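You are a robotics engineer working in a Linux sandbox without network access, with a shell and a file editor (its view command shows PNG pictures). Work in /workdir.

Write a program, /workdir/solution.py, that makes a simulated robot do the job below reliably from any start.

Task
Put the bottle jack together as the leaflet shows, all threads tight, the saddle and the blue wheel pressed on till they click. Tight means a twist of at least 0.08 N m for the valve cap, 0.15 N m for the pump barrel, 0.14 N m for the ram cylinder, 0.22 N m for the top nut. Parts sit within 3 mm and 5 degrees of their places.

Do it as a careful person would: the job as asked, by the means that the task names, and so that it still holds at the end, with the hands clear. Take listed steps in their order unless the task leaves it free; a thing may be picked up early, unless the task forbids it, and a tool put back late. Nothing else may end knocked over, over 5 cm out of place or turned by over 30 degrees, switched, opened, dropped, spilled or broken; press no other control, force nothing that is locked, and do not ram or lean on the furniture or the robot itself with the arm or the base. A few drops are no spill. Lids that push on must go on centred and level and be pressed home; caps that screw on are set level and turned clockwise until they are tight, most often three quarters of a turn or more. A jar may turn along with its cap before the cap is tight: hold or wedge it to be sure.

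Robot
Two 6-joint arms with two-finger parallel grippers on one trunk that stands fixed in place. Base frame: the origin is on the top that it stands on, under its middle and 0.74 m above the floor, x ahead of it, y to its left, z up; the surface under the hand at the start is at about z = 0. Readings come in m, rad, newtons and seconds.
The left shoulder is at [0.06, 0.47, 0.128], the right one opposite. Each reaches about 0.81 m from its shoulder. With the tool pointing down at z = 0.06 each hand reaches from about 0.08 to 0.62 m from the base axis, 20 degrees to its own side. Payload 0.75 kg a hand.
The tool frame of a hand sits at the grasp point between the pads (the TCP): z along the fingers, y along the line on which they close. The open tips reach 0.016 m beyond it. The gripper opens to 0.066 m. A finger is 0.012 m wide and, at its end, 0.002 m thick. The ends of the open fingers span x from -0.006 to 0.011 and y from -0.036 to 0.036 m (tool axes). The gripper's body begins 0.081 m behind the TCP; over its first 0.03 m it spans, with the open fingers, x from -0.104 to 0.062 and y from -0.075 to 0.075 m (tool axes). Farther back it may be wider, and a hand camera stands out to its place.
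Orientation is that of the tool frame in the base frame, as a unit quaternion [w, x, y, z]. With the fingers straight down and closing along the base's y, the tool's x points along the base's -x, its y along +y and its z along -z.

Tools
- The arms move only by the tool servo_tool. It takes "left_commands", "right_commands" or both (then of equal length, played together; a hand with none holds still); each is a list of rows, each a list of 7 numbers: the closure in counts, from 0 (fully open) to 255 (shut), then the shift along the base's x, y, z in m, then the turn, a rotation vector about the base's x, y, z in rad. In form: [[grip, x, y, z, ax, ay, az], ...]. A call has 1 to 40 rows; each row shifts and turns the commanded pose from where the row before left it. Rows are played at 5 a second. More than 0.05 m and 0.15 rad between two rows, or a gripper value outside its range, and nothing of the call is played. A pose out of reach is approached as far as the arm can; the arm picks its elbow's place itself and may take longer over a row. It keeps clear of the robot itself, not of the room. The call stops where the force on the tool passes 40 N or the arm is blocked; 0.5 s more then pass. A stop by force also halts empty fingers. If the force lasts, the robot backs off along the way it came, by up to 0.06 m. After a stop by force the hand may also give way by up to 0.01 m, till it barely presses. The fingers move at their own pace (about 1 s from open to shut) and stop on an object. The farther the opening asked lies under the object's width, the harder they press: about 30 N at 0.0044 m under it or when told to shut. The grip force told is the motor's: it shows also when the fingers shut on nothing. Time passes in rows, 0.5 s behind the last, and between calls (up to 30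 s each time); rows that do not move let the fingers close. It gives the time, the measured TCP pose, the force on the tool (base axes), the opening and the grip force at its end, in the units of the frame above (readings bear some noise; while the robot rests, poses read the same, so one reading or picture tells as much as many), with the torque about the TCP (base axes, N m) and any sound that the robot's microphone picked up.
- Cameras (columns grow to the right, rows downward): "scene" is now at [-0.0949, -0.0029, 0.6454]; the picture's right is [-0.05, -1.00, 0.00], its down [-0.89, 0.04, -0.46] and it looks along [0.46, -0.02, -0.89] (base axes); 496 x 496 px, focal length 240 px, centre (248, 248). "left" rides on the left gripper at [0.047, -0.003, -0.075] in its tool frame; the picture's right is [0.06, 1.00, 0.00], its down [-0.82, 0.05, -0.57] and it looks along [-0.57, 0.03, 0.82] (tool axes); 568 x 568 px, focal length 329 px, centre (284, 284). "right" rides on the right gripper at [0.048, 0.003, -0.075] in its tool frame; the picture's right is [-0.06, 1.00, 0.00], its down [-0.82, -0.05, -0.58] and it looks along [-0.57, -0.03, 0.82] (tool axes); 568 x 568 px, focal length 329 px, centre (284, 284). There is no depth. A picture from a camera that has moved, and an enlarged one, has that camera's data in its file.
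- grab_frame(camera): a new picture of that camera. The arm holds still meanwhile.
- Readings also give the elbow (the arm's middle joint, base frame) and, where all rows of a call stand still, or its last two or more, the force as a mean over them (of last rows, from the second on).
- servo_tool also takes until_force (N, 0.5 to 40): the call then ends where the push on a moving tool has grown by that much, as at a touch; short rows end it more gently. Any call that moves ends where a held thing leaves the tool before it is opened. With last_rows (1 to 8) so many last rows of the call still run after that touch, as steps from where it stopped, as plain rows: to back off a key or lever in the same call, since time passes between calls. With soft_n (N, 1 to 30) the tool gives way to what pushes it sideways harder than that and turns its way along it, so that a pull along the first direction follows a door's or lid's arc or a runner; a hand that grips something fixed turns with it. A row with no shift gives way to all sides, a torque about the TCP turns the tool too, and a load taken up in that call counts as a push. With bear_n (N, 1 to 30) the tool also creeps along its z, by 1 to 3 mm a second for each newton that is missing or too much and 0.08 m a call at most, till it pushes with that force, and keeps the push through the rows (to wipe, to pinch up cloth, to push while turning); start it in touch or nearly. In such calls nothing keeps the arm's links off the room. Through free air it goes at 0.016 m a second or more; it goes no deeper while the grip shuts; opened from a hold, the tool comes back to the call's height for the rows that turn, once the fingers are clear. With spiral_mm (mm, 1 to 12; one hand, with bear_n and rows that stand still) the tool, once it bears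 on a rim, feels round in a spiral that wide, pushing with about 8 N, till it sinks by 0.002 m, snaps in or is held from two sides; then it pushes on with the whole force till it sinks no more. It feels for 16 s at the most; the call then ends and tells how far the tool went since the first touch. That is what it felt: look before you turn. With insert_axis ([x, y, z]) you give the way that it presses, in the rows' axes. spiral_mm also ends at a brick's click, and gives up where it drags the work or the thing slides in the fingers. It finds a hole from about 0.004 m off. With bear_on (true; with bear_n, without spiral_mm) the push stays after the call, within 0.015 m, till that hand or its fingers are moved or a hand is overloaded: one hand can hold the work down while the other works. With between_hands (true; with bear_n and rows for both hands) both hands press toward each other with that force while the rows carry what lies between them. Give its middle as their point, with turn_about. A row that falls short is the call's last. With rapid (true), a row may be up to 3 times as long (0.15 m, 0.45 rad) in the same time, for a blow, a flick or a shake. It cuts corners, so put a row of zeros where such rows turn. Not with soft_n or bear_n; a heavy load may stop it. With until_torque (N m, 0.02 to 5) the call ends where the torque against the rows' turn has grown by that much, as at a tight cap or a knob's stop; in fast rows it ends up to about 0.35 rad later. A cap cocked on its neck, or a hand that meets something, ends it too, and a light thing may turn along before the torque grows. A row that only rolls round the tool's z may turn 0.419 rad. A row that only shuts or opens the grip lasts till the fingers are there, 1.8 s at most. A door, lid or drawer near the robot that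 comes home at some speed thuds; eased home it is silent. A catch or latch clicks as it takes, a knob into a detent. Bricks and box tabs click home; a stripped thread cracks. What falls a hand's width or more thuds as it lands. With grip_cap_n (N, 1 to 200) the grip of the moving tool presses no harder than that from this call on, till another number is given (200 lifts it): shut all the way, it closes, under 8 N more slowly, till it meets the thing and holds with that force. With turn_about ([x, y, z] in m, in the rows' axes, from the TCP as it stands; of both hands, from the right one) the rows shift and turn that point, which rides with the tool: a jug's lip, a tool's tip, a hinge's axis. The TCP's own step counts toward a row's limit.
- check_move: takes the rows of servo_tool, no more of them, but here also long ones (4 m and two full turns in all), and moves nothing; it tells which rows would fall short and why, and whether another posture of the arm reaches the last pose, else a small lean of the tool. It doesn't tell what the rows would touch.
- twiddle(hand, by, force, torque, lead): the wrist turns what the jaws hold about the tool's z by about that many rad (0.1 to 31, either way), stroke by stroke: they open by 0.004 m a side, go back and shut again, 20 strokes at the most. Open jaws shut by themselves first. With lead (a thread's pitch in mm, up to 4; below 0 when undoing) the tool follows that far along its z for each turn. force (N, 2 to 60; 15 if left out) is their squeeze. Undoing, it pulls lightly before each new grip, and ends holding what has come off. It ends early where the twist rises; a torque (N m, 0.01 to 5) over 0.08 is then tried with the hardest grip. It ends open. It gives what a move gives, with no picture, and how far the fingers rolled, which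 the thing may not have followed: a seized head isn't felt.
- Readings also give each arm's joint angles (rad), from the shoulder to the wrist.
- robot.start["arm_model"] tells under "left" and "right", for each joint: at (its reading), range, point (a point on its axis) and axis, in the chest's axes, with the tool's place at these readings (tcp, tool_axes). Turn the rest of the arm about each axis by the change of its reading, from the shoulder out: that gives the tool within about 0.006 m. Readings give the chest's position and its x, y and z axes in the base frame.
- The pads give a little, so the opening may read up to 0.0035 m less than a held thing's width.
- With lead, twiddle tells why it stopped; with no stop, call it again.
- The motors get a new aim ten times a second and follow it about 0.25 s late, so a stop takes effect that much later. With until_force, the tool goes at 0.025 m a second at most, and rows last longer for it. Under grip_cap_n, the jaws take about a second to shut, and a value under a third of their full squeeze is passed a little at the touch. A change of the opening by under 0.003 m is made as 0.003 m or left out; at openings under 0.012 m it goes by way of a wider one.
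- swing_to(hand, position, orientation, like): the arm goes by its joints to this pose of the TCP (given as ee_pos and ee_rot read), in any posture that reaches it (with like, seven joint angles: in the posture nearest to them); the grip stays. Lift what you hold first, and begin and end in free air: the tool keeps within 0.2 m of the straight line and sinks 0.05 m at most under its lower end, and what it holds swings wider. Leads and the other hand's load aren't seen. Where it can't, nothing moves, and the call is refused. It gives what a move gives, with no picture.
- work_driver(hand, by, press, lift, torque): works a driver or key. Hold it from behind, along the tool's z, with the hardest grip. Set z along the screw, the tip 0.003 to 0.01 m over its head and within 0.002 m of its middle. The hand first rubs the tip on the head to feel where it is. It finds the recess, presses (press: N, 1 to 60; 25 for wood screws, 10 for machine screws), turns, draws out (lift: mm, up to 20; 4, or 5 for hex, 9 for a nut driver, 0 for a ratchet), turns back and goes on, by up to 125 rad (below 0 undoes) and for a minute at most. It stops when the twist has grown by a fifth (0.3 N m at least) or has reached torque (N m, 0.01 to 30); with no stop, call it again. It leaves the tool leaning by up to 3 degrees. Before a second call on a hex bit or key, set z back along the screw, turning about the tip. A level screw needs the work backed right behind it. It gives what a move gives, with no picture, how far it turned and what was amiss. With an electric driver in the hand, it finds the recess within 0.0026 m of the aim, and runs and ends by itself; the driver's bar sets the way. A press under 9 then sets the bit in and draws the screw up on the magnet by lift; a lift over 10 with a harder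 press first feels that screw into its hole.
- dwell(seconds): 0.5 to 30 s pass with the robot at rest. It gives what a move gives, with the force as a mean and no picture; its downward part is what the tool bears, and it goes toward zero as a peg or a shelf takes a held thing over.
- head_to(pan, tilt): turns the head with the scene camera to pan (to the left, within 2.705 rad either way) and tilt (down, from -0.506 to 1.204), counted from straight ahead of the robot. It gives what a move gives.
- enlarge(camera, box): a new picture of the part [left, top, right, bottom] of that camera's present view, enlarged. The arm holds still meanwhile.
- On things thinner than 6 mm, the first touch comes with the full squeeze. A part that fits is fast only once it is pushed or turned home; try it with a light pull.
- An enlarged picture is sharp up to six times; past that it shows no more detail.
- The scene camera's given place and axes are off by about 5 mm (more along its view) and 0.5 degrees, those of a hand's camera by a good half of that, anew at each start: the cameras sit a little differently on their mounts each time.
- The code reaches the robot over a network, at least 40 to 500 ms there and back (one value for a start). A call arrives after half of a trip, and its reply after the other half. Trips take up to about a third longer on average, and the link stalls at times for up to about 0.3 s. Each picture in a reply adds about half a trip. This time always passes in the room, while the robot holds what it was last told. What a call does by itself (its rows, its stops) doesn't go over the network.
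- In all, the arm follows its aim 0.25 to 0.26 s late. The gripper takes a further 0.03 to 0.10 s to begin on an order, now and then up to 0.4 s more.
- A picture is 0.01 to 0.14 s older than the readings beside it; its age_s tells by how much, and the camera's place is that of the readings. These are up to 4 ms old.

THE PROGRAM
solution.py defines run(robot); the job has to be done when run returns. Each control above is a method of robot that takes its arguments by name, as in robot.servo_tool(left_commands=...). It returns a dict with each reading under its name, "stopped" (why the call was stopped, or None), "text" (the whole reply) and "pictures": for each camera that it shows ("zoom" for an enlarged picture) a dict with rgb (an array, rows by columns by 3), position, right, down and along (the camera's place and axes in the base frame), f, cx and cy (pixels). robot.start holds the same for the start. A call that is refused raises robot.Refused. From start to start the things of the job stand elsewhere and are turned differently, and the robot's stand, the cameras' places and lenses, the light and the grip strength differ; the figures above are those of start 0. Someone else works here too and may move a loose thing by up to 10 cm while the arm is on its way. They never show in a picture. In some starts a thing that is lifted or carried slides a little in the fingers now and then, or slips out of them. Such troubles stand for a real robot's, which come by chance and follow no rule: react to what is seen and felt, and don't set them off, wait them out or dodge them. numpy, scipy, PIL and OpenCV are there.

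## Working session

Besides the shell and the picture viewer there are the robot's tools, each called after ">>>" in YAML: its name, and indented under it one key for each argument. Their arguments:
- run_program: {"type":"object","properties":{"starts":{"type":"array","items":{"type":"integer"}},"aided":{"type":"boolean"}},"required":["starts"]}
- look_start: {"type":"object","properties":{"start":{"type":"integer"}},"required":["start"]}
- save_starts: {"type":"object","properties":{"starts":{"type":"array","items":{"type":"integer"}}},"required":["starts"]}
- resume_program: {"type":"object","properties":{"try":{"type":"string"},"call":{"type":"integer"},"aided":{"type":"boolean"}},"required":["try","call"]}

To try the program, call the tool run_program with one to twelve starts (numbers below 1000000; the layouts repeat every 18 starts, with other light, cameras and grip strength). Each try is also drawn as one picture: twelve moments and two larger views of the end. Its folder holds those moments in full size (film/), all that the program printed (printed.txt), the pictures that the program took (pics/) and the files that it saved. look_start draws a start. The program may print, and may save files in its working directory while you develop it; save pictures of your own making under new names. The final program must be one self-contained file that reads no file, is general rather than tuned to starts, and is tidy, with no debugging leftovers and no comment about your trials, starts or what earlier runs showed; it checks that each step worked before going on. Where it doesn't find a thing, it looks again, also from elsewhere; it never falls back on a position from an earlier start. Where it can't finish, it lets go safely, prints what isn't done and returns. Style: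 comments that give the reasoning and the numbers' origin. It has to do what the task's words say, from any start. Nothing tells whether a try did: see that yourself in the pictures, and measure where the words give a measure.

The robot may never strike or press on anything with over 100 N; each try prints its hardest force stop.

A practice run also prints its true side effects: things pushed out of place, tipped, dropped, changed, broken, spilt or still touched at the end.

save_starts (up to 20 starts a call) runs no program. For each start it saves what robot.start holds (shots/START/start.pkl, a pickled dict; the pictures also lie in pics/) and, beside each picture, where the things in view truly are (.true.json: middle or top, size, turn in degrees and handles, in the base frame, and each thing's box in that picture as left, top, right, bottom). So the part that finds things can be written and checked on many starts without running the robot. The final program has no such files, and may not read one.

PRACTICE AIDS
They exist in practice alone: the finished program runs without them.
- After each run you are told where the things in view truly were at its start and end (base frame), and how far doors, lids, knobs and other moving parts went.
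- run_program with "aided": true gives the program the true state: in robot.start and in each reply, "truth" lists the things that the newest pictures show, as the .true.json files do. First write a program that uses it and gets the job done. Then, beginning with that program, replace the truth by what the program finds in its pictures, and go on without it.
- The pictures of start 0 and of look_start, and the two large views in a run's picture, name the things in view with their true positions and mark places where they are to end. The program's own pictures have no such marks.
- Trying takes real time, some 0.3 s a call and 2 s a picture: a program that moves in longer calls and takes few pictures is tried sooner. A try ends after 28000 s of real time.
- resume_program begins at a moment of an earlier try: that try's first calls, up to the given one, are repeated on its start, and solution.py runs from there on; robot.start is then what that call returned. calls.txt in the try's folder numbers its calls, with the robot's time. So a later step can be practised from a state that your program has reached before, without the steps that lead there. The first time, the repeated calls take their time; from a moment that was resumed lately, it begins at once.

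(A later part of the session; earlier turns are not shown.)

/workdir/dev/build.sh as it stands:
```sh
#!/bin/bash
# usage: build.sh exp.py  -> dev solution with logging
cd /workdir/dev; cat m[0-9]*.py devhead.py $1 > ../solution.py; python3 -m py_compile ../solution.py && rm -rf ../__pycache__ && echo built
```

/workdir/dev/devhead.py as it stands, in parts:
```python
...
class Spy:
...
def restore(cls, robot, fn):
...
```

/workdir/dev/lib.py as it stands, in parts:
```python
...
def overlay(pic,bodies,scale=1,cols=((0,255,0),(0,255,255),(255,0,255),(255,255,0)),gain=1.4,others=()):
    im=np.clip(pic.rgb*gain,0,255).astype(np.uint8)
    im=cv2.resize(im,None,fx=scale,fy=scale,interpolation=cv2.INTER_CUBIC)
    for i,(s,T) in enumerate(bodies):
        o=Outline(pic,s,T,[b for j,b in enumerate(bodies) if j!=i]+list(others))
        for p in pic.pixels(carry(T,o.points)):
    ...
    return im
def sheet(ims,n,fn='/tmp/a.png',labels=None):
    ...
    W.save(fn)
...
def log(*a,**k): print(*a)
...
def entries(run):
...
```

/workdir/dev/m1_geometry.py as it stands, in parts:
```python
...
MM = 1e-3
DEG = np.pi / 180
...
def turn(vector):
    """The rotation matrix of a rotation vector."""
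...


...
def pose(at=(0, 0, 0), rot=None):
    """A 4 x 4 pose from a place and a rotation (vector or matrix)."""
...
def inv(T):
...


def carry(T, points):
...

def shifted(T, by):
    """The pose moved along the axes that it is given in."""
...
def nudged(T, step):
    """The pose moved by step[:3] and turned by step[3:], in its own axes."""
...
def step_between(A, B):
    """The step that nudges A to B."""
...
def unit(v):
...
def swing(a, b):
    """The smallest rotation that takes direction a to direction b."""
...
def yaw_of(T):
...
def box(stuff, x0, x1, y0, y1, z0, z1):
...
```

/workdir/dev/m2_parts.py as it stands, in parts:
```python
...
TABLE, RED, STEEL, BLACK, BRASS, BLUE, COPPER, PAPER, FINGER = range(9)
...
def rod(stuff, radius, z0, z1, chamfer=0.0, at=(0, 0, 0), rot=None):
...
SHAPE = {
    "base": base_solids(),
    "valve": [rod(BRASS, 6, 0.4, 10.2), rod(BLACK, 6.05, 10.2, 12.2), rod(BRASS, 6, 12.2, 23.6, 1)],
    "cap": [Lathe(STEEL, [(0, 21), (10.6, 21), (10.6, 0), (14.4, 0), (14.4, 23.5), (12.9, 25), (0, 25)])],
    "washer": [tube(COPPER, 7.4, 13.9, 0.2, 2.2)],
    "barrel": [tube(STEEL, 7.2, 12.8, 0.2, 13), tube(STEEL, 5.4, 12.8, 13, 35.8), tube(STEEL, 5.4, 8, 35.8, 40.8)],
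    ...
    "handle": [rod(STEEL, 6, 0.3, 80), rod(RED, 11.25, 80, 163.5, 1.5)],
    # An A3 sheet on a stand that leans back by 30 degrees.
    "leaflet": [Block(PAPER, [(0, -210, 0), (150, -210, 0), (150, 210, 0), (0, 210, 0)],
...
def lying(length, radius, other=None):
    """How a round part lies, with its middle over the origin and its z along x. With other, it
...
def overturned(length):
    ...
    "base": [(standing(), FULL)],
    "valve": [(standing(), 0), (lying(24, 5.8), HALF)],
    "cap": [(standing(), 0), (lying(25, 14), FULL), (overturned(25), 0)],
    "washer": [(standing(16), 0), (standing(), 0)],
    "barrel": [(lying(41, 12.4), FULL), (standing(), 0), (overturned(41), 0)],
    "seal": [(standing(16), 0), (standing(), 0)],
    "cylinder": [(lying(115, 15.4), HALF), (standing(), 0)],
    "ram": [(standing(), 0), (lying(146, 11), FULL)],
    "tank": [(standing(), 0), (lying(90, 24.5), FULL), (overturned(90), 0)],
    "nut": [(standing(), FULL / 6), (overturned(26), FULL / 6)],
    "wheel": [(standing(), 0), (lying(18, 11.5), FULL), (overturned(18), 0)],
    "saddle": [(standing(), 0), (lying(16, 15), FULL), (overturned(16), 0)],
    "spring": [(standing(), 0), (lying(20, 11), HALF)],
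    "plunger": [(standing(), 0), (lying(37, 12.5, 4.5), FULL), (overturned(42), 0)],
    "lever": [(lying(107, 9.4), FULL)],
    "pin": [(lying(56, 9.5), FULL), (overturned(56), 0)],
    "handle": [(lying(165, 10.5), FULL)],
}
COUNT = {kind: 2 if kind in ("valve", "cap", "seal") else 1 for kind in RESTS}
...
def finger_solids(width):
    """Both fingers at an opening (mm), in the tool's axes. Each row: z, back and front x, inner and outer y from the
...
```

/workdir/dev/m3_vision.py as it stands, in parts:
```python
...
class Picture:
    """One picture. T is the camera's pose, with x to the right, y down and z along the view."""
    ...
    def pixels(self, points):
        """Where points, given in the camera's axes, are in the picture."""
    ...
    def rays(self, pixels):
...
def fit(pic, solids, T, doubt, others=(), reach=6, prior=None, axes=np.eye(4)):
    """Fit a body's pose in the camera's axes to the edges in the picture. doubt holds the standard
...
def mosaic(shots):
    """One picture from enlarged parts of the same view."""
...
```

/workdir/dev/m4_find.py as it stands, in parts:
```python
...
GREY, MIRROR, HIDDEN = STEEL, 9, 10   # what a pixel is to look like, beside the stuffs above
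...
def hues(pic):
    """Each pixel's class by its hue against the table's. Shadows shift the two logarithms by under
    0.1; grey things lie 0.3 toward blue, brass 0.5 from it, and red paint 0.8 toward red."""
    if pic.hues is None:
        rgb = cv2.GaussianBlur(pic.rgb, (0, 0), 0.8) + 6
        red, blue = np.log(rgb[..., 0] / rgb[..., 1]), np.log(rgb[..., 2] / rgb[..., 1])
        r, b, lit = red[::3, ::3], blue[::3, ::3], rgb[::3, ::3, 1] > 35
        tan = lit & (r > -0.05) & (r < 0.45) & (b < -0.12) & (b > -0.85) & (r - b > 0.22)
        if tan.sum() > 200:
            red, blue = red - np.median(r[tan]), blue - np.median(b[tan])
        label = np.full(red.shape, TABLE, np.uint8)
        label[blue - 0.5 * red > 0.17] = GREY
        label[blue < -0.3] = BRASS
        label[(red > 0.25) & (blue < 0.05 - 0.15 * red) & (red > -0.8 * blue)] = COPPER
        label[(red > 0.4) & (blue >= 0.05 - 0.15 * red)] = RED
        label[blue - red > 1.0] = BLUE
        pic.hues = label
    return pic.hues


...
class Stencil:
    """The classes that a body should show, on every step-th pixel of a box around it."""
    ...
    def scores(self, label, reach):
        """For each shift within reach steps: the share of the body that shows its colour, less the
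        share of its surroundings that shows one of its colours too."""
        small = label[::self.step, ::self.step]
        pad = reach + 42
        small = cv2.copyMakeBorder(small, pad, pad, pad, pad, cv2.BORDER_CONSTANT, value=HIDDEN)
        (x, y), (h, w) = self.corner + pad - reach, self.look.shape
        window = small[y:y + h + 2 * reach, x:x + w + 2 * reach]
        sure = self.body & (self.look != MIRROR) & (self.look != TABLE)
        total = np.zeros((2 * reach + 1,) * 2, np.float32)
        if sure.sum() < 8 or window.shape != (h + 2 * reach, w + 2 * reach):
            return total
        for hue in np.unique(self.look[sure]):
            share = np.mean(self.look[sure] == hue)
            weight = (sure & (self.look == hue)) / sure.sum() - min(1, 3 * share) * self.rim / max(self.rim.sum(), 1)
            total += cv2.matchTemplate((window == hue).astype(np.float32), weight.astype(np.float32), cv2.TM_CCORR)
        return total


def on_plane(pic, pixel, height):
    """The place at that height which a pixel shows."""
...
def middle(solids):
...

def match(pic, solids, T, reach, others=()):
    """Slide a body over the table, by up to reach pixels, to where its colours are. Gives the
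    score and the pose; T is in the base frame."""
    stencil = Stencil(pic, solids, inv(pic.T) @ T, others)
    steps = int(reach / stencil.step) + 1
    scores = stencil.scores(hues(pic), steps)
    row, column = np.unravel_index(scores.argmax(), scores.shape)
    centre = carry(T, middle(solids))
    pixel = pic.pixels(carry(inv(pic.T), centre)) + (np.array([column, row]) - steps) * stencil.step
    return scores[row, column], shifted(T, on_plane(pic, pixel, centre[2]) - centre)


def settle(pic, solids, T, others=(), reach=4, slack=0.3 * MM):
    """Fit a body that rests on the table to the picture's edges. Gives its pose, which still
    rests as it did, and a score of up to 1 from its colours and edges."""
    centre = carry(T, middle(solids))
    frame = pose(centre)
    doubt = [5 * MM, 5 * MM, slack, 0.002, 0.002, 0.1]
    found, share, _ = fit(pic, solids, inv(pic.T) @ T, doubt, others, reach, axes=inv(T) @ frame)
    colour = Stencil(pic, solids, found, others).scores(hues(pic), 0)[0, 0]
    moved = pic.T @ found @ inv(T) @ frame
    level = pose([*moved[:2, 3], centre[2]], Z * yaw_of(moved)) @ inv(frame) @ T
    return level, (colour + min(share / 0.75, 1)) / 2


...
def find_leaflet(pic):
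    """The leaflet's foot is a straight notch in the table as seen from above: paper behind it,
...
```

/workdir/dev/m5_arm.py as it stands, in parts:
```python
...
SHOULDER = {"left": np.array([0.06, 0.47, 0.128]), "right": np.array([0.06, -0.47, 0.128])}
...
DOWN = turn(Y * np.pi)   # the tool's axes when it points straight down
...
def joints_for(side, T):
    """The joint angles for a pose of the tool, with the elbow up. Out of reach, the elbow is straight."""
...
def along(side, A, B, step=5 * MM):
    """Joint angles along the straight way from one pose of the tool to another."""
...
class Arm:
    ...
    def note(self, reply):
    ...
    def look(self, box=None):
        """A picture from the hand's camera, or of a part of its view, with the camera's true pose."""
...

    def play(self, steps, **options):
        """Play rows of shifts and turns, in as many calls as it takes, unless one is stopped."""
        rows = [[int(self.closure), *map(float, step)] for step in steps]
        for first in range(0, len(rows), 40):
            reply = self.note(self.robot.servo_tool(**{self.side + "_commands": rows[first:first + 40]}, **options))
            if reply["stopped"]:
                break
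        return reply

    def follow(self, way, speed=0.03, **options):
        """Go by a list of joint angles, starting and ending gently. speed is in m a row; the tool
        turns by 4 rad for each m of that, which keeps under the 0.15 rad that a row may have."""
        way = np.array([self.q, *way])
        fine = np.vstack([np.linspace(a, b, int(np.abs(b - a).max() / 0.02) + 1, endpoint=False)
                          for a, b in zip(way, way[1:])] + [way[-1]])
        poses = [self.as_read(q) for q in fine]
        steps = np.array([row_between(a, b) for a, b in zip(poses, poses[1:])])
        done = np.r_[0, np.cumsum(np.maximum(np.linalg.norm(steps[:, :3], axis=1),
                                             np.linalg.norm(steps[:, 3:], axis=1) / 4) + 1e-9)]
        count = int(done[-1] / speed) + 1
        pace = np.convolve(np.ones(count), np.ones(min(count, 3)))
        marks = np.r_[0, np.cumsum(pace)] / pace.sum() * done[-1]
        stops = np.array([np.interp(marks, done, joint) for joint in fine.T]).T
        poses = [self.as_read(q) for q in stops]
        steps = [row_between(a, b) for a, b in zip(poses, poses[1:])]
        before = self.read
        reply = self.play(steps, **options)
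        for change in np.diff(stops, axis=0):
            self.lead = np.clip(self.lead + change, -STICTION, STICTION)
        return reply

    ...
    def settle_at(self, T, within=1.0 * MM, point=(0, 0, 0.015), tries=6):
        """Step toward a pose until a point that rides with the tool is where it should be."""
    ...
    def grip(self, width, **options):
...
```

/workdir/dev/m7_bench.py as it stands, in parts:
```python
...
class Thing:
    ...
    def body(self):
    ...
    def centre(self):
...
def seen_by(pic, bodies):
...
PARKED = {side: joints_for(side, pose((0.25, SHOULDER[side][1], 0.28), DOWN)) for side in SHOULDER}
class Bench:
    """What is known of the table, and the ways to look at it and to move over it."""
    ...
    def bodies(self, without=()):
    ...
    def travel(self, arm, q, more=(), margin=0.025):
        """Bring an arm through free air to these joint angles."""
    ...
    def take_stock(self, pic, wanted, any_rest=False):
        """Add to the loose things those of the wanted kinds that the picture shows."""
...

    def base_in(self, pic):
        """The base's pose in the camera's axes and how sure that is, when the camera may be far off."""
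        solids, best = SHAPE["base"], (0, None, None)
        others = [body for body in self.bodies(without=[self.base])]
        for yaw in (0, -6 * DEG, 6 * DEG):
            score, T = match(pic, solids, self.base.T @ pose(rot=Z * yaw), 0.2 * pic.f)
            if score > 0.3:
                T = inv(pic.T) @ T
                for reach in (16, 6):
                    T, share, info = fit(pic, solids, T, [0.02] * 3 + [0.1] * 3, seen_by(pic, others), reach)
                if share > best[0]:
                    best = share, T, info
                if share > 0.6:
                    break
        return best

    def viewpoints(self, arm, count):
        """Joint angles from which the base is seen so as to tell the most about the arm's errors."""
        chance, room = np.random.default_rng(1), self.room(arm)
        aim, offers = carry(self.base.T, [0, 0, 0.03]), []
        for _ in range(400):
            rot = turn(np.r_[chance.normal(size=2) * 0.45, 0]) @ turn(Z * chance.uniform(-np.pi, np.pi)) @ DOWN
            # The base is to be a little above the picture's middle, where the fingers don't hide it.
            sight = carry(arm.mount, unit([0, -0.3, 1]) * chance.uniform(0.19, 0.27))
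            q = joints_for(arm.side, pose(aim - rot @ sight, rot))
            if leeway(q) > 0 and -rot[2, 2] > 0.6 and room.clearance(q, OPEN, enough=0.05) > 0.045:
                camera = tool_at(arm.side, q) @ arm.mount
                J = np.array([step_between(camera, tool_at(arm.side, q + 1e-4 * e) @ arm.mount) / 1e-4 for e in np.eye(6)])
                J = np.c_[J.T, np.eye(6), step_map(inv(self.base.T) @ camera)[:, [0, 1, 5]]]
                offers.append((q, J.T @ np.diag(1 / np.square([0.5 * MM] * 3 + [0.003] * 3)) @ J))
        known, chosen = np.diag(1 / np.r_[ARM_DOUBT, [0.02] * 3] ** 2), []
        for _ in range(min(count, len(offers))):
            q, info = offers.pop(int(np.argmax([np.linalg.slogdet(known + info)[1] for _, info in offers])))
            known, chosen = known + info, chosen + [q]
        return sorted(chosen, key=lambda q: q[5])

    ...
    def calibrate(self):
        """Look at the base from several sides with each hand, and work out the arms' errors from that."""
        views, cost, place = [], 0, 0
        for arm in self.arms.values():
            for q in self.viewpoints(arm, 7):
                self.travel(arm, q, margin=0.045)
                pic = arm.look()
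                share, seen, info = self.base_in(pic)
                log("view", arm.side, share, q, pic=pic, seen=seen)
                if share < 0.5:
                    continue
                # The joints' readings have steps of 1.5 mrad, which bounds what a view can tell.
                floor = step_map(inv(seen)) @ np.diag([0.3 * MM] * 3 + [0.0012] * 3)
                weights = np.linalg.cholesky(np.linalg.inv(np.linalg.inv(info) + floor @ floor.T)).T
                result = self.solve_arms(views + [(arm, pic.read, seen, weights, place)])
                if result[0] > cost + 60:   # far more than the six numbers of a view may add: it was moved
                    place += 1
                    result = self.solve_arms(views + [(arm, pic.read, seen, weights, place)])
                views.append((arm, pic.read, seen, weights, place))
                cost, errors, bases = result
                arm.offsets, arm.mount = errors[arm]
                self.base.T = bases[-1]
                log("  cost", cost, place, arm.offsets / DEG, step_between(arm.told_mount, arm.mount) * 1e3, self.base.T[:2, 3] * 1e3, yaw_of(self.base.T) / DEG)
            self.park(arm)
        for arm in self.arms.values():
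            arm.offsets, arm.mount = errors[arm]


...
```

View /tmp/a.png

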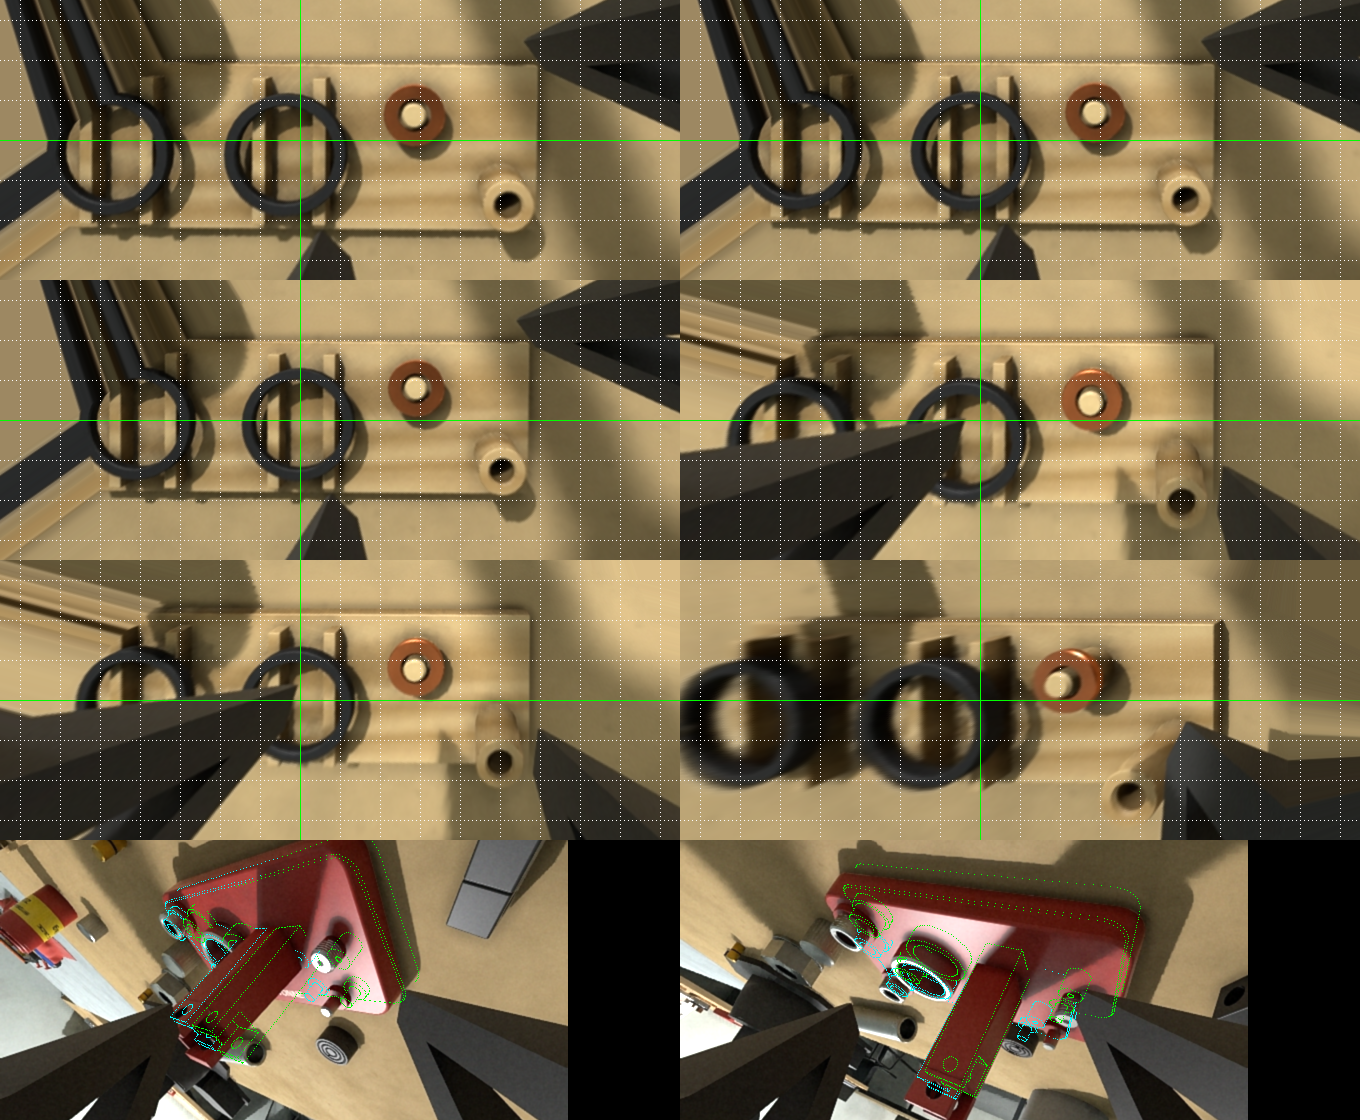

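```bash
cd /workdir/dev; export OMP_NUM_THREADS=1; python3 - <<'EOF'
s=open('m2_parts.py').read()
s=s.replace('''    # An A3 sheet''','''    # The rack, about its inner seal: the board, two rails under each seal, the washer's peg and a socket.
    "rack": [box(TABLE, -112, 117, -40, 40, 0, 6), *(box(TABLE, x - 3, x + 3, -35, 35, 6, 16) for x in (-93, -67, -13, 13)),
             rod(TABLE, 10, 6, 16, at=(58, -17, 0)), rod(TABLE, 5, 16, 23, at=(58, -17, 0)), rod(TABLE, 11, 6, 32, at=(100, 22, 0))],
    # An A3 sheet''')
for a,b in (('lying(24, 5.8)','lying(24, 6)'),('lying(41, 12.4)','lying(41, 12.6)'),('lying(115, 15.4)','lying(115, 15.6)'),('lying(18, 11.5)','lying(16.6, 12)'),('overturned(18)','overturned(16.6)'),
  ('lying(16, 15)','lying(16, 15.5)'),('lying(37, 12.5, 4.5)','lying(36, 12.4, 5)'),('lying(107, 9.4)','lying(107, 9.2)'),('lying(56, 9.5)','lying(56, 9.8)'),('lying(165, 10.5)','lying(165, 11)'),('lying(90, 24.5)','lying(90, 25)')):
    assert a in s; s=s.replace(a,b)
open('m2_parts.py','w').write(s)
s=open('m4_find.py').read()
s=s.replace('''        label[blue - red > 1.0]''','''        label[(red > 0.05) & (blue > 0.27)] = RED   # paint with a sheen on it
        label[blue - red > 1.0]''')
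open('m4_find.py','w').write(s)
s=open('m7_bench.py').read()
a=s.index('        solids, best = SHAPE["base"]'); b=s.index('    def viewpoints')
s=s[:a]+'''        solids, best = SHAPE["base"], (0, None, None)
        others = seen_by(pic, self.bodies(without=[self.base]))
        for yaw in (None, 0, -6 * DEG, 6 * DEG):
            T = self.base.T if yaw is None else match(pic, solids, self.base.T @ pose(rot=Z * yaw), 0.25 * pic.f)[1]
            T = inv(pic.T) @ T
            for reach in (24, 12, 5):
                T, share, info = fit(pic, solids, T, [0.02] * 3 + [0.1] * 3, others, reach)
            if share > best[0]:
                best = share, T, info
            if share > 0.6:
                break
        return best

'''+s[b:]
open('m7_bench.py','w').write(s)
EOF
python3 - <<'EOF'
from lib import *
E=entries('011'); V=[e for e in E if e['text'].startswith('view')]
class R: start=pickle.load(open(f'../shots/3/start.pkl','rb'))
b=Bench(R); b.base=Thing('base',pose((.2752,.0577,0),Z*-90.4*DEG))
for e in V:
    t=time.time(); print(e['text'][:16],round(b.base_in(e['pic'])[0],2),round(time.time()-t,1),end='; ')
print()
for st in (3,7,0):
    if st: d=pickle.load(open(f'../runs/009_start{st}/log.pkl','rb')); close=mosaic(d['tiles']); whole=Picture(d['full'])
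    else: close,whole=E[0]['close'],E[0]['whole']
    b=Bench(R); b.fixtures=[Thing('leaflet',find_leaflet(whole)[1])]
    for a in b.arms.values(): a.read=PARKED[a.side]
    b.take_stock(close,['base']); b.base=b.loose.pop()
    print(b.take_stock(close,[kind for kind in COUNT if kind != "base" for _ in range(COUNT[kind])]))
    print([(t.kind,round(float(t.score),2),*((t.centre[:2]*1e3).round().tolist() if t.kind in('saddle','cap') else [])) for t in b.loose])
    for t in b.loose:
        if t.kind in ('cap','saddle','plunger','spring','lever','nut','barrel','seal'):
            st_=Stencil(close,t.body[0],inv(close.T)@t.T); ys,xs=np.nonzero(st_.body&(st_.look==GREY)); px=(np.c_[xs,ys]+st_.corner)*st_.step
            ry,rx=np.nonzero(st_.rim); rp=(np.c_[rx,ry]+st_.corner)*st_.step
            print('   ',t.kind,np.median(close.rgb[px[:,1],px[:,0],1]).round(),np.percentile(close.rgb[rp[:,1],rp[:,0],1],[20,80]).round(),end='')
    print()
EOF
```

```text
view left 0.603  0.6 0.2; view left 0.687  0.69 0.2; view left 0.707  0.71 0.2; view left 0.742  0.74 0.2; view left 0.723  0.72 0.2; view left 0.670  0.67 0.2; view left 0.711  0.71 0.2; view right 0.317 0.31 0.8; view right 0.315 0.33 0.8; view right 0.711 0.71 0.4; view right 0.729 0.73 0.2; view right 0.713 0.71 0.2; view right 0.721 0.72 0.2; view right 0.700 0.7 0.2; 
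[]
[('handle', 0.97), ('cylinder', 0.95), ('ram', 0.95), ('valve', 0.94), ('cap', 0.94, 316.0, 388.0), ('lever', 0.93), ('plunger', 0.93), ('wheel', 0.93), ('valve', 0.93), ('nut', 0.92), ('tank', 0.92), ('saddle', 0.9, 179.0, 38.0), ('barrel', 0.9), ('washer', 0.88), ('pin', 0.88), ('cap', 0.88, 268.0, 193.0), ('seal', 0.84), ('seal', 0.83), ('spring', 0.79)]
    cap 85.0 [ 63. 107.]    lever 35.0 [38. 89.]    plunger 110.0 [ 89. 101.]    nut 71.0 [47. 98.]    saddle 36.0 [37. 98.]    barrel 88.0 [51. 92.]    cap 78.0 [39. 52.]    seal 28.0 [34. 95.]    seal 27.0 [30. 99.]    spring 25.0 [53. 87.]
['spring']
[('cylinder', 0.99), ('barrel', 0.96), ('handle', 0.96), ('lever', 0.95), ('cap', 0.94, 180.0, 351.0), ('cap', 0.94, 265.0, 423.0), ('valve', 0.94), ('wheel', 0.94), ('ram', 0.93), ('saddle', 0.93, 224.0, -165.0), ('washer', 0.92), ('tank', 0.91), ('seal', 0.91), ('nut', 0.9), ('valve', 0.9), ('seal', 0.89), ('pin', 0.88), ('plunger', 0.85)]
    barrel 61.0 [20. 65.]    lever 27.0 [27. 67.]    cap 57.0 [30. 67.]    cap 68.0 [42. 81.]    saddle 23.0 [31. 66.]    seal 10.0 [12. 32.]    nut 56.0 [29. 84.]    seal 9.0 [13. 39.]    plunger 72.0 [31. 75.]
[]
[('cylinder', 0.97), ('ram', 0.95), ('valve', 0.95), ('cap', 0.94, 316.0, 388.0), ('plunger', 0.94), ('handle', 0.94), ('wheel', 0.93), ('nut', 0.93), ('valve', 0.93), ('barrel', 0.92), ('lever', 0.91), ('saddle', 0.91, 179.0, 38.0), ('tank', 0.91), ('cap', 0.89, 268.0, 193.0), ('washer', 0.87), ('pin', 0.85), ('seal', 0.83), ('seal', 0.83), ('spring', 0.77)]
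    cap 85.0 [ 61. 108.]    plunger 111.0 [ 89. 100.]    nut 72.0 [44. 99.]    barrel 87.0 [51. 91.]    lever 35.0 [37. 88.]    saddle 36.0 [38. 97.]    cap 78.0 [38. 52.]    seal 28.0 [33. 94.]    seal 28.0 [ 30. 102.]    spring 25.0 [52. 87.]
```

```bash
cd /workdir/dev; export OMP_NUM_THREADS=1; python3 - <<'EOF'
from lib import *
E=entries('011'); V=[e for e in E if e['text'].startswith('view')]
class R: start=pickle.load(open(f'../shots/3/start.pkl','rb'))
b=Bench(R); b.base=Thing('base',pose((.2752,.0577,0),Z*-90.4*DEG))
ims=[]
for e in V[7:9]:
    s,T,_=b.base_in(e['pic']); ims.append(overlay(e['pic'],[(SHAPE['base'],T)],gain=1.2)[:340])
    ims.append((np.array([[200,170,110],[255,0,0],[150,150,150],[0,0,0],[255,255,0],[0,0,255],[255,128,0]],np.uint8))[hues(e['pic'])][:340])
sheet(ims,2)
EOF
```

```text
(no output)
```

View /tmp/a.png

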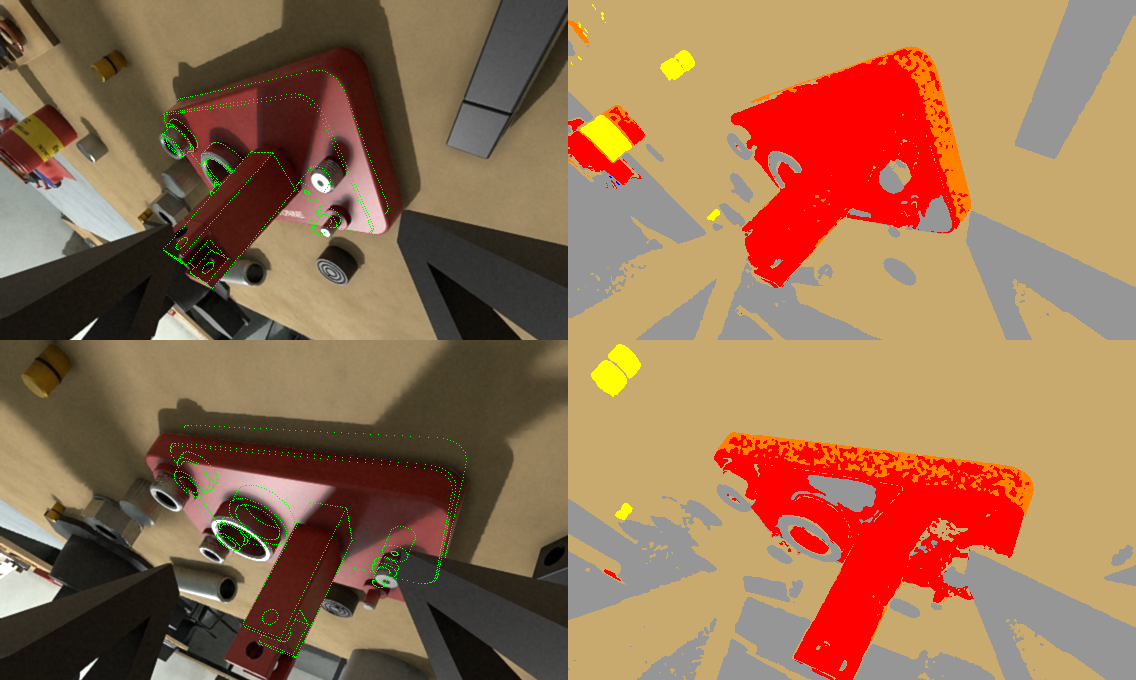

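```bash
cd /workdir/dev; export OMP_NUM_THREADS=1; python3 - <<'EOF'
s=open('m4_find.py').read()
s=s.replace('''            total += cv2.matchTemplate((window == hue).astype(np.float32), weight.astype(np.float32), cv2.TM_CCORR)''',
'''            shows = (window == hue) | ((window == COPPER) & (hue == RED))   # red that mirrors the table
            total += cv2.matchTemplate(shows.astype(np.float32), weight.astype(np.float32), cv2.TM_CCORR)''')
a=s.index('def match('); b=s.index('def settle(')
s=s[:a]+'''def best_shift(pic, solids, T, reach, others=()):
    """The pixel, within reach of where the middle of a body is expected, at which its colours are
    best shown, and the score there. T is in the camera's axes."""
    stencil = Stencil(pic, solids, T, others)
    steps = int(reach / stencil.step) + 1
    scores = stencil.scores(hues(pic), steps)
    row, column = np.unravel_index(scores.argmax(), scores.shape)
    return scores[row, column], pic.pixels(carry(T, middle(solids))) + (np.array([column, row]) - steps) * stencil.step


def match(pic, solids, T, reach, others=()):
    """Slide a body over the table, by up to reach pixels, to where its colours are. Gives the
    score and the pose; T is in the base frame."""
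    score, pixel = best_shift(pic, solids, inv(pic.T) @ T, reach, others)
    centre = carry(T, middle(solids))
    return score, shifted(T, on_plane(pic, pixel, centre[2]) - centre)


'''+s[b:]
open('m4_find.py','w').write(s)
s=open('m7_bench.py').read()
a=s.index('    def base_in(self, pic):'); b=s.index('    def viewpoints')
s=s[:a]+'''    def base_in(self, pic, arm):
        """The base's pose in the camera's axes and how sure that is, when the camera may be turned
        by several degrees from how it is thought to be."""
        solids, best = SHAPE["base"], (0, None, None)
        others = seen_by(pic, self.bodies(without=[self.base])) + arm.in_view()
        for roll in (0, -5 * DEG, 5 * DEG):
            T = inv(pic.T) @ self.base.T
            sight = unit(carry(T, middle(solids)))
            T = pose(rot=sight * roll) @ T
            T = pose(rot=swing(sight, pic.rays(best_shift(pic, solids, T, 0.25 * pic.f, others)[1]))) @ T
            for reach in (20, 10, 5):
                T, share, info = fit(pic, solids, T, [0.015] * 3 + [0.1] * 3, others, reach)
            if share > best[0]:
                best = share, T, info
            if share > 0.6:
                break
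        return best

'''+s[b:]
s=s.replace('self.base_in(pic)','self.base_in(pic, arm)').replace("-rot[2, 2] > 0.6 and","(rot @ unit(sight - arm.mount[:3, 3]))[2] < -0.6 and")
open('m7_bench.py','w').write(s)
s=open('m5_arm.py').read()
s=s.replace('''    def play(self''','''    def in_view(self, load=True):
        """The fingers and what they hold, as bodies in the camera's axes."""
        bodies = [(finger_solids(round(self.width / MM)), inv(self.mount))]
        if load and self.load:
            bodies.append((SHAPE[self.load[0].kind], inv(self.mount) @ self.load[1]))
        return bodies

    def play(self''').replace("        before = self.read\n        reply = self.play(steps, **options)","        reply = self.play(steps, **options)")
open('m5_arm.py','w').write(s)
EOF
python3 - <<'EOF'
from lib import *
E=entries('011'); V=[e for e in E if e['text'].startswith('view')]
class R: start=pickle.load(open(f'../shots/3/start.pkl','rb'))
b=Bench(R); b.base=Thing('base',pose((.2752,.0577,0),Z*-90.4*DEG))
for e in V:
    t=time.time(); print(e['text'][:16],round(b.base_in(e['pic'],b.arms[e['text'].split()[1]])[0],2),round(time.time()-t,1),end='; ')
EOF
```

```text
view left 0.603  0.61 0.2; view left 0.687  0.69 0.2; view left 0.707  0.71 0.2; view left 0.742  0.76 0.2; view left 0.723  0.73 0.2; view left 0.670  0.67 0.2; view left 0.711  0.71 0.2; view right 0.317 0.44 0.6; view right 0.315 0.59 0.6; view right 0.711 0.75 0.2; view right 0.729 0.73 0.2; view right 0.713 0.73 0.2; view right 0.721 0.72 0.2; view right 0.700 0.7 0.2; 
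```

```bash
cd /workdir/dev; export OMP_NUM_THREADS=1; cat > x_probe.py <<'EOF'

def relook(b, arm, t, T):
    b.travel(arm, joints_for(arm.side, nudged(T, [0, 0, -0.07, 0, 0, 0])))
    pic = arm.look()
    W = match(pic, SHAPE[t.kind], t.T, 50)[1]
    t.T, s = settle(pic, SHAPE[t.kind], W, arm.in_view(), reach=8)
    log('look', t.kind, s, t.centre * 1e3)

def run(robot):
    robot = Spy(robot)
    b = restore(Bench, robot, '/workdir/runs/011_start3/state_cal.pkl')
    arm = b.arms['left']; arm.note(robot.start)
    cyl = [t for t in b.loose if t.kind == 'cylinder'][0]
    def Tc(zc):
        a = cyl.T[:3, 2] * np.sign(cyl.T[1, 2]); return pose(cyl.centre + Z * zc, np.c_[a, np.cross(-Z, a), -Z])
    relook(b, arm, cyl, Tc(0))
    arm.grip(0.046)
    arm.follow(along('left', arm.T, Tc(0.025)))
    for zc in (17, 15, 13, 10, 7, 4, 2):
        T = Tc(zc * MM); n = Spy.calls; ok = arm.settle_at(T, 0.6 * MM)
        e = step_between(T, arm.T) * 1e3; n = Spy.calls - n
        r = arm.grip(0); log('cyl', zc, n, e, 'width', arm.width * 1e3, r['left_grasp_force'], step_between(T, arm.T) * 1e3); arm.grip(0.046)
    arm.follow(along('left', arm.T, Tc(0.08)))
    cap = [t for t in b.loose if t.kind == 'saddle'][0]; cap.kind = 'cap'
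    def Tp(x, z=0.029): return nudged(pose([*cap.centre[:2], z], turn(Z * -1.0) @ DOWN), [-x, 0, 0, 0, 0, 0])
    for x in (0, 4, 8, -3, -6):
        relook(b, arm, cap, Tp(0))
        arm.follow(along('left', arm.T, Tp(x * MM, 0.05)))
        T = Tp(x * MM); n = Spy.calls; arm.settle_at(Tp(x * MM, 0.05), 1.5 * MM); arm.settle_at(T, 0.6 * MM)
        e = step_between(T, arm.T) * 1e3; n = Spy.calls - n
        r = arm.grip(0); log('cap', x, n, e, 'width', arm.width * 1e3, r['left_grasp_force'], step_between(T, arm.T) * 1e3, pic=arm.look()); arm.grip(0.046)
        arm.follow(along('left', arm.T, Tp(0, 0.1)))
    # the base
    B = b.base.T
    T = B @ pose((0.022, 0, 0.080), turn(Z * np.pi / 2) @ DOWN)
    b.travel(arm, joints_for('left', shifted(T, Z * 0.08)))
    arm.settle_at(shifted(T, Z * 0.05), 1.5 * MM); arm.settle_at(T)
    arm.note(robot.dwell(seconds=2)); log('before', arm.force)
    arm.grip(0); log('width', arm.width * 1e3)
    for k in range(5):
        arm.play([[0, 0, 0.006, 0, 0, 0]] + [np.zeros(6)] * 3); log('lift', (arm.T - T)[:3, 3] * 1e3, arm.force, arm.width * 1e3)
    arm.note(robot.dwell(seconds=5)); log('lift', (arm.T - T)[:3, 3] * 1e3, arm.force, pic=arm.look())
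    arm.follow(along('left', arm.T, pose((0.21, 0.12, 0.095), T[:3, :3])), speed=0.01)
    log('moved', arm.T[:3, 3], pic=arm.look())
    r = arm.play([[0, 0, -0.005, 0, 0, 0]] * 8, until_force=8); log('down', arm.T[:3, 3] * 1e3, r['stopped'], arm.force)
    arm.grip(0.05); log('open', arm.T[:3, 3] * 1e3)
    arm.follow(along('left', arm.T, shifted(arm.T, Z * 0.08)))
EOF
./build.sh x_probe.py; sed -n 38,44p ../runs/011_start3/calls.txt | cut -c1-120
```

```text
built
38 91.8 s grab_frame
39 97.0 s servo_tool
40 97.2 s grab_frame
41 102.5 s servo_tool
42 105.8 s servo_tool
43 106.0 s enlarge
44 110.8 s servo_tool
```

>>> resume_program:
  try: "011_start3"
  call: 41
  aided: true

```text
start 3: the program ran to its end; ended at 240 s after 122 calls; force stops 1, the hardest at 40 N; side effects: none; picture: runs/012_start3/film.png
truly, at the start (base frame, m): jack base middle [0.279, 0.058, 0.051], turned -90.0 degrees; check valve middle [0.366, 0.176, 0.012], turned -30.0 degrees; copper washer middle [0.428, 0.322, 0.017], turned -96.0 degrees; return spring middle [0.36, -0.166, 0.01], turned -20.0 degrees; pump plunger middle [0.474, 0.128, 0.021], turned -127.0 degrees; tank seal middle [0.461, 0.458, 0.019], turned -96.0 degrees; tank seal middle [0.452, 0.378, 0.019], turned -96.0 degrees; jack ram middle [0.52, -0.152, 0.073], turned -67.0 degrees; oil tank middle [0.351, 0.475, 0.045], turned -175.0 degrees; pump lever middle [0.332, -0.095, 0.009], turned -26.0 degrees; pivot pin middle [0.462, 0.024, 0.01], turned 169.0 degrees; jack handle middle [0.338, -0.255, 0.011], turned 33.0 degrees; valve cap middle [0.312, 0.394, 0.013], turned 166.0 degrees; valve cap middle [0.265, 0.199, 0.013], turned 84.0 degrees; pump barrel middle [0.449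, -0.07, 0.013], turned -138.0 degrees; ram cylinder middle [0.118, 0.239, 0.015], turned 104.0 degrees
truly, at the end (base frame, m): jack base middle [0.246, 0.102, 0.051], turned -91.0 degrees; return spring middle [0.36, -0.166, 0.01], turned -20.0 degrees; pump plunger middle [0.474, 0.128, 0.021], turned -127.0 degrees; tank seal middle [0.461, 0.458, 0.019], turned -96.0 degrees; tank seal middle [0.452, 0.378, 0.019], turned -96.0 degrees; jack ram middle [0.52, -0.152, 0.073], turned -67.0 degrees; oil tank middle [0.351, 0.475, 0.045], turned -175.0 degrees; pump lever middle [0.332, -0.095, 0.009], turned -26.0 degrees; pivot pin middle [0.462, 0.024, 0.01], turned 169.0 degrees; jack handle middle [0.338, -0.255, 0.011], turned 33.0 degrees; valve cap middle [0.312, 0.394, 0.013], turned 166.0 degrees; valve cap middle [0.262, 0.206, 0.013], turned 83.0 degrees; pump barrel middle [0.449, -0.07, 0.013], turned -138.0 degrees; ram cylinder middle [0.117, 0.239, 0.015], turned 103.0 degrees; top nut middle [0.214, 0.294, 0.013], turned -81.0 degrees; jack saddle middle [0.177, 0.043, 0.008], turned -84.0 degrees
```

```bash
cd /workdir; cat runs/012_start3/log.txt | cut -c1-190; tail -22 runs/012_start3/replies.txt | cut -c1-420
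```

```text
[43] look cylinder 0.809 [117.92 237.03  15.39]
[49] cyl 17 3 [-0.1   0.19  0.48 -1.87 -1.89 -2.64] width 30.700 33.600 [ 0.62 -0.27  0.47  3.49  1.61  2.97]
[54] cyl 15 3 [ 0.15 -0.38  0.16  2.22  0.03  0.16] width 30.700 33.100 [-0.31 -0.18 -0.32 -0.27 -3.12  0.17]
[62] cyl 13 6 [ 0.96 -0.69  0.44  0.31  4.08  7.36] width 30.700 32.400 [ 0.85 -0.21  0.34  0.26  4.07 -4.21]
[70] cyl 10 6 [  0.36   0.59  -0.27  -2.28   0.92 -18.23] width 30.700 33.600 [  0.48   0.51  -0.28  -1.     2.49 -12.62]
[77] cyl 7 5 [0.46 0.29 0.2  0.68 1.27 0.19] width 30.700 32.900 [0.48 0.19 0.1  0.67 1.27 0.19]
[80] cyl 4 1 [-0.18  0.    0.38  6.73 -0.84  1.75] width 30.700 32.800 [ 0.46 -0.05  0.87  6.39  1.96  3.  ]
[83] cyl 2 1 [-0.36  0.39 -0.04  0.66  1.27 -5.42] width 30.700 33.100 [-0.58  0.04  0.26 -2.22  0.91 -6.98]
[87] look cap 0.905 [265.15 201.64  12.5 ]
[93] cap 0 3 [ 0.38 -0.4   0.04  2.53 -0.1   2.32] width 28.100 33.000 [-0.31 -0.23  0.23  0.76  0.86  2.32]
[97] look cap 0.890 [264.67 201.23  12.5 ]
[106] cap 4 6 [-0.33 -0.01 -0.15 -3.   -1.67 -0.39] width 28.100 33.100 [ 0.47 -0.34 -0.26  0.7   0.86 -2.15]
[110] look cap 0.894 [263.77 200.79  12.5 ]
[120] cap 8 7 [-0.27  0.13 -0.04  0.51 -3.61  0.58] width 27.800 33.000 [ 0.05 -0.01 -0.15  0.67  0.86  0.57]
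[124] look cap 0.896 [263.47 200.58  12.5 ]
[131] cap -3 4 [ 0.12 -0.33  0.13  0.69  0.86  0.58] width 27.800 33.100 [ 0.26 -0.36  0.23  0.67  0.86 -2.14]
[135] look cap 0.891 [262.62 200.13  12.5 ]
[142] cap -6 4 [ 0.38  0.01  0.32 -1.11  1.83 -2.13] width 26.600 33.300 [-0.15 -0.09  0.03  0.65  0.87 -2.14]
[150] before [-1.84  3.66 -1.56]
[151] width 23.700
[152] lift [0.43 0.45 0.6 ] [-1.37  2.75 -3.75] 23.700
[153] lift [-0.58  2.04  0.73] [ -0.91   2.41 -10.24] 23.700
[154] lift [-2.32  4.71  1.17] [ -3.49   7.25 -15.15] 24.100
[155] lift [-2.41  4.98  4.98] [ -4.14   8.96 -23.05] 24.400
[156] lift [-1.98  4.15  9.88] [ -3.75   7.8  -23.97] 24.400
[158] lift [-1.57  3.45 10.17] [ -3.16   6.21 -23.57]
[160] moved [0.25 0.08 0.08]
[161] down [245.62  82.62  78.16] stopped in row 3 (left hand): the force on the tool changed by as much as was asked; the commanded pose now lies on the row's line, as far along as the tool
[162] open [245.62  82.62  78.16]
[152] servo_tool {'left_commands': 4}
    clock: 220.7 | left_ee_pos: [0.2767, 0.0333, 0.0828] | left_force: [-1.5, 3.0, -1.6] | left_mean force: [-1.37, 2.75, -3.75] | left_moment: [-0.56, -0.03, 0.02] | left_width: 0.0237 | left_grasp_force: 33.1
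[153] servo_tool {'left_commands': 4}
    clock: 222.2 | left_ee_pos: [0.2757, 0.0349, 0.0829] | left_force: [-1.5, 2.6, -9.9] | left_mean force: [-0.91, 2.41, -10.24] | left_moment: [-0.72, -0.18, 0.0] | left_width: 0.0237 | left_grasp_force: 33.0
[154] servo_tool {'left_commands': 4}
    clock: 223.6 | left_ee_pos: [0.274, 0.0376, 0.0833] | left_force: [-3.5, 8.5, -15.6] | left_mean force: [-3.49, 7.25, -15.15] | left_moment: [-0.62, -0.15, -0.02] | left_width: 0.0241 | left_grasp_force: 32.7
[155] servo_tool {'left_commands': 4}
    clock: 225.1 | left_ee_pos: [0.2739, 0.0379, 0.0871] | left_force: [-3.9, 8.2, -23.0] | left_mean force: [-4.14, 8.96, -23.05] | left_moment: [-0.59, -0.06, 0.01] | left_width: 0.0244 | left_grasp_force: 32.6
[156] servo_tool {'left_commands': 4}
    clock: 226.6 | left_ee_pos: [0.2743, 0.0371, 0.092] | left_force: [-3.6, 7.8, -24.1] | left_mean force: [-3.75, 7.8, -23.97] | left_moment: [-0.62, -0.08, 0.04] | left_width: 0.0244 | left_grasp_force: 32.9
[157] dwell {'seconds': 5}
    clock: 232.2 | right_ee_pos: [0.2401, -0.4642, 0.2854] | right_force: [-0.3, -0.6, -0.2] | right_mean force: [0.03, 0.11, 0.06] | right_moment: [-0.01, 0.01, 0.01] | right_width: 0.0659 | right_grasp_force: 0.0
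[158] grab_frame {'camera': 'left'}
[159] servo_tool {'left_commands': 13}
    clock: 234.9 | left_ee_pos: [0.241, 0.078, 0.0801] | left_force: [-5.7, 12.1, -1.7] | left_moment: [-0.68, -0.18, 0.03] | left_width: 0.0244 | left_grasp_force: 33.1 | stops so far: 1, the hardest at 40 N | stopped in row 9 (left hand): the force on the tool passed its limit at 40 N (the readings are from after the stop); the commanded pose is now the measured one
[160] grab_frame {'camera': 'left'}
[161] servo_tool {'left_commands': 8, 'until_force': 8}
    clock: 236.4 | left_ee_pos: [0.2415, 0.0768, 0.0802] | left_force: [0.4, -0.4, -2.4] | left_moment: [-0.22, -0.01, -0.01] | left_width: 0.0241 | left_grasp_force: 33.3 | stops so far: 1, the hardest at 40 N | stopped in row 3 (left hand): the force on the tool changed by as much as was asked; the commanded pose now lies on the row's line, as far along as the tool got
[162] servo_tool {'left_commands': 1}
    clock: 238.1 | left_ee_pos: [0.2415, 0.0768, 0.0802] | left_force: [-0.9, 1.1, -1.5] | left_mean force: [-0.54, 1.53, -0.71] | left_moment: [-0.13, -0.03, 0.01] | left_width: 0.05 | left_grasp_force: 0.1 | stops so far: 1, the hardest at 40 N
[163] servo_tool {'left_commands': 5}
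    clock: 239.8 | left_ee_pos: [0.2416, 0.078, 0.1507] | left_force: [-0.3, -1.2, -3.6] | left_moment: [-0.14, -0.07, -0.02] | left_width: 0.05 | left_grasp_force: 0.1 | stops so far: 1, the hardest at 40 N
```

```bash
cd /workdir/dev; export OMP_NUM_THREADS=1
python3 - <<'EOF'
from lib import *
import json
im=np.full((3*420,6*330,3),255,np.uint8)
L=[]
for i in range(18):
    s=pickle.load(open(f'/workdir/shots/{i}/start.pkl','rb')); T=[]
    for f in glob.glob(f'/workdir/shots/{i}/pics/*.true.json'):
        t=json.load(open(f)); t=t if isinstance(t,list) else [v for v in t.values() if isinstance(v,list)][0]
        T+=[x for x in t if not any(x['name']==y['name'] and x['centre']==y['centre'] for y in T)]
    sc,F=find_leaflet(Picture(s['pictures']['scene']))
    b=[x for x in T if x['name']=='jack base'][0]; B=pose((*b['centre'][:2],0),Z*b['yaw']*DEG); ring=carry(B,[-.027,0,0])
    print(i,b['centre'][:2],b['yaw'],'ring to shoulders',[round(np.hypot(*(ring-SHOULDER[k])[:2]),2) for k in SHOULDER],'leaflet',round(sc,2),F[:2,3],round(yaw_of(F)/DEG),'handle end',carry(B,[.28,0,0])[:2],len(T))
    L.append((B,F,T))
pickle.dump(L,open('layouts.pkl','wb'))
EOF
```

```text
0 [0.201, -0.045] 151.0 ring to shoulders [np.float64(0.55), np.float64(0.44)] leaflet 0.58 [ 0.49 -0.04] -1 handle end [-0.04  0.09] 16
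1 [0.19, -0.024] 96.0 ring to shoulders [np.float64(0.54), np.float64(0.44)] leaflet 0.59 [ 0.48 -0.06] 0 handle end [0.16 0.25] 16
2 [0.34, -0.029] -20.0 ring to shoulders [np.float64(0.55), np.float64(0.52)] leaflet 0.56 [ 0.53 -0.  ] 2 handle end [ 0.6  -0.12] 16
3 [0.279, 0.058] -90.0 ring to shoulders [np.float64(0.44), np.float64(0.6)] leaflet 0.74 [0.54 0.1 ] 0 handle end [ 0.28 -0.22] 16
4 [0.335, 0.009] -90.0 ring to shoulders [np.float64(0.51), np.float64(0.58)] leaflet 0.6 [0.52 0.02] -2 handle end [ 0.34 -0.27] 16
5 [0.159, -0.023] 139.0 ring to shoulders [np.float64(0.52), np.float64(0.45)] leaflet 0.65 [ 0.48 -0.  ] 1 handle end [-0.05  0.16] 16
6 [0.327, -0.047] 110.0 ring to shoulders [np.float64(0.61), np.float64(0.48)] leaflet 0.72 [ 0.52 -0.  ] 0 handle end [0.23 0.22] 16
7 [0.235, 0.009] -90.0 ring to shoulders [np.float64(0.47), np.float64(0.54)] leaflet 0.66 [0.45 0.01] -2 handle end [ 0.24 -0.27] 16
8 [0.232, 0.176] -25.0 ring to shoulders [np.float64(0.32), np.float64(0.67)] leaflet 0.78 [0.49 0.11] 0 handle end [0.49 0.06] 16
9 [0.414, -0.111] 5.0 ring to shoulders [np.float64(0.67), np.float64(0.48)] leaflet 0.71 [ 0.56 -0.01] 0 handle end [ 0.69 -0.09] 16
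10 [0.282, 0.088] 32.0 ring to shoulders [np.float64(0.44), np.float64(0.58)] leaflet 0.75 [0.53 0.06] -2 handle end [0.52 0.24] 16
11 [0.346, 0.018] -93.0 ring to shoulders [np.float64(0.51), np.float64(0.59)] leaflet 0.64 [0.52 0.05] 0 handle end [ 0.33 -0.26] 16
12 [0.13, -0.142] -91.0 ring to shoulders [np.float64(0.59), np.float64(0.36)] leaflet 0.76 [ 0.49 -0.06] -1 handle end [ 0.13 -0.42] 16
13 [0.331, 0.073] -1.0 ring to shoulders [np.float64(0.47), np.float64(0.6)] leaflet 0.75 [0.54 0.04] 1 handle end [0.61 0.07] 16
14 [0.267, 0.086] -111.0 ring to shoulders [np.float64(0.42), np.float64(0.62)] leaflet 0.71 [0.48 0.04] 0 handle end [ 0.17 -0.18] 16
15 [0.46, 0.094] 98.0 ring to shoulders [np.float64(0.57), np.float64(0.67)] leaflet 0.68 [0.54 0.1 ] 0 handle end [0.42 0.37] 16
16 [0.406, 0.014] 22.0 ring to shoulders [np.float64(0.57), np.float64(0.57)] leaflet 0.68 [0.54 0.  ] 0 handle end [0.67 0.12] 16
17 [0.342, 0.046] -72.0 ring to shoulders [np.float64(0.48), np.float64(0.61)] leaflet 0.73 [0.54 0.01] 1 handle end [ 0.43 -0.22] 16
```

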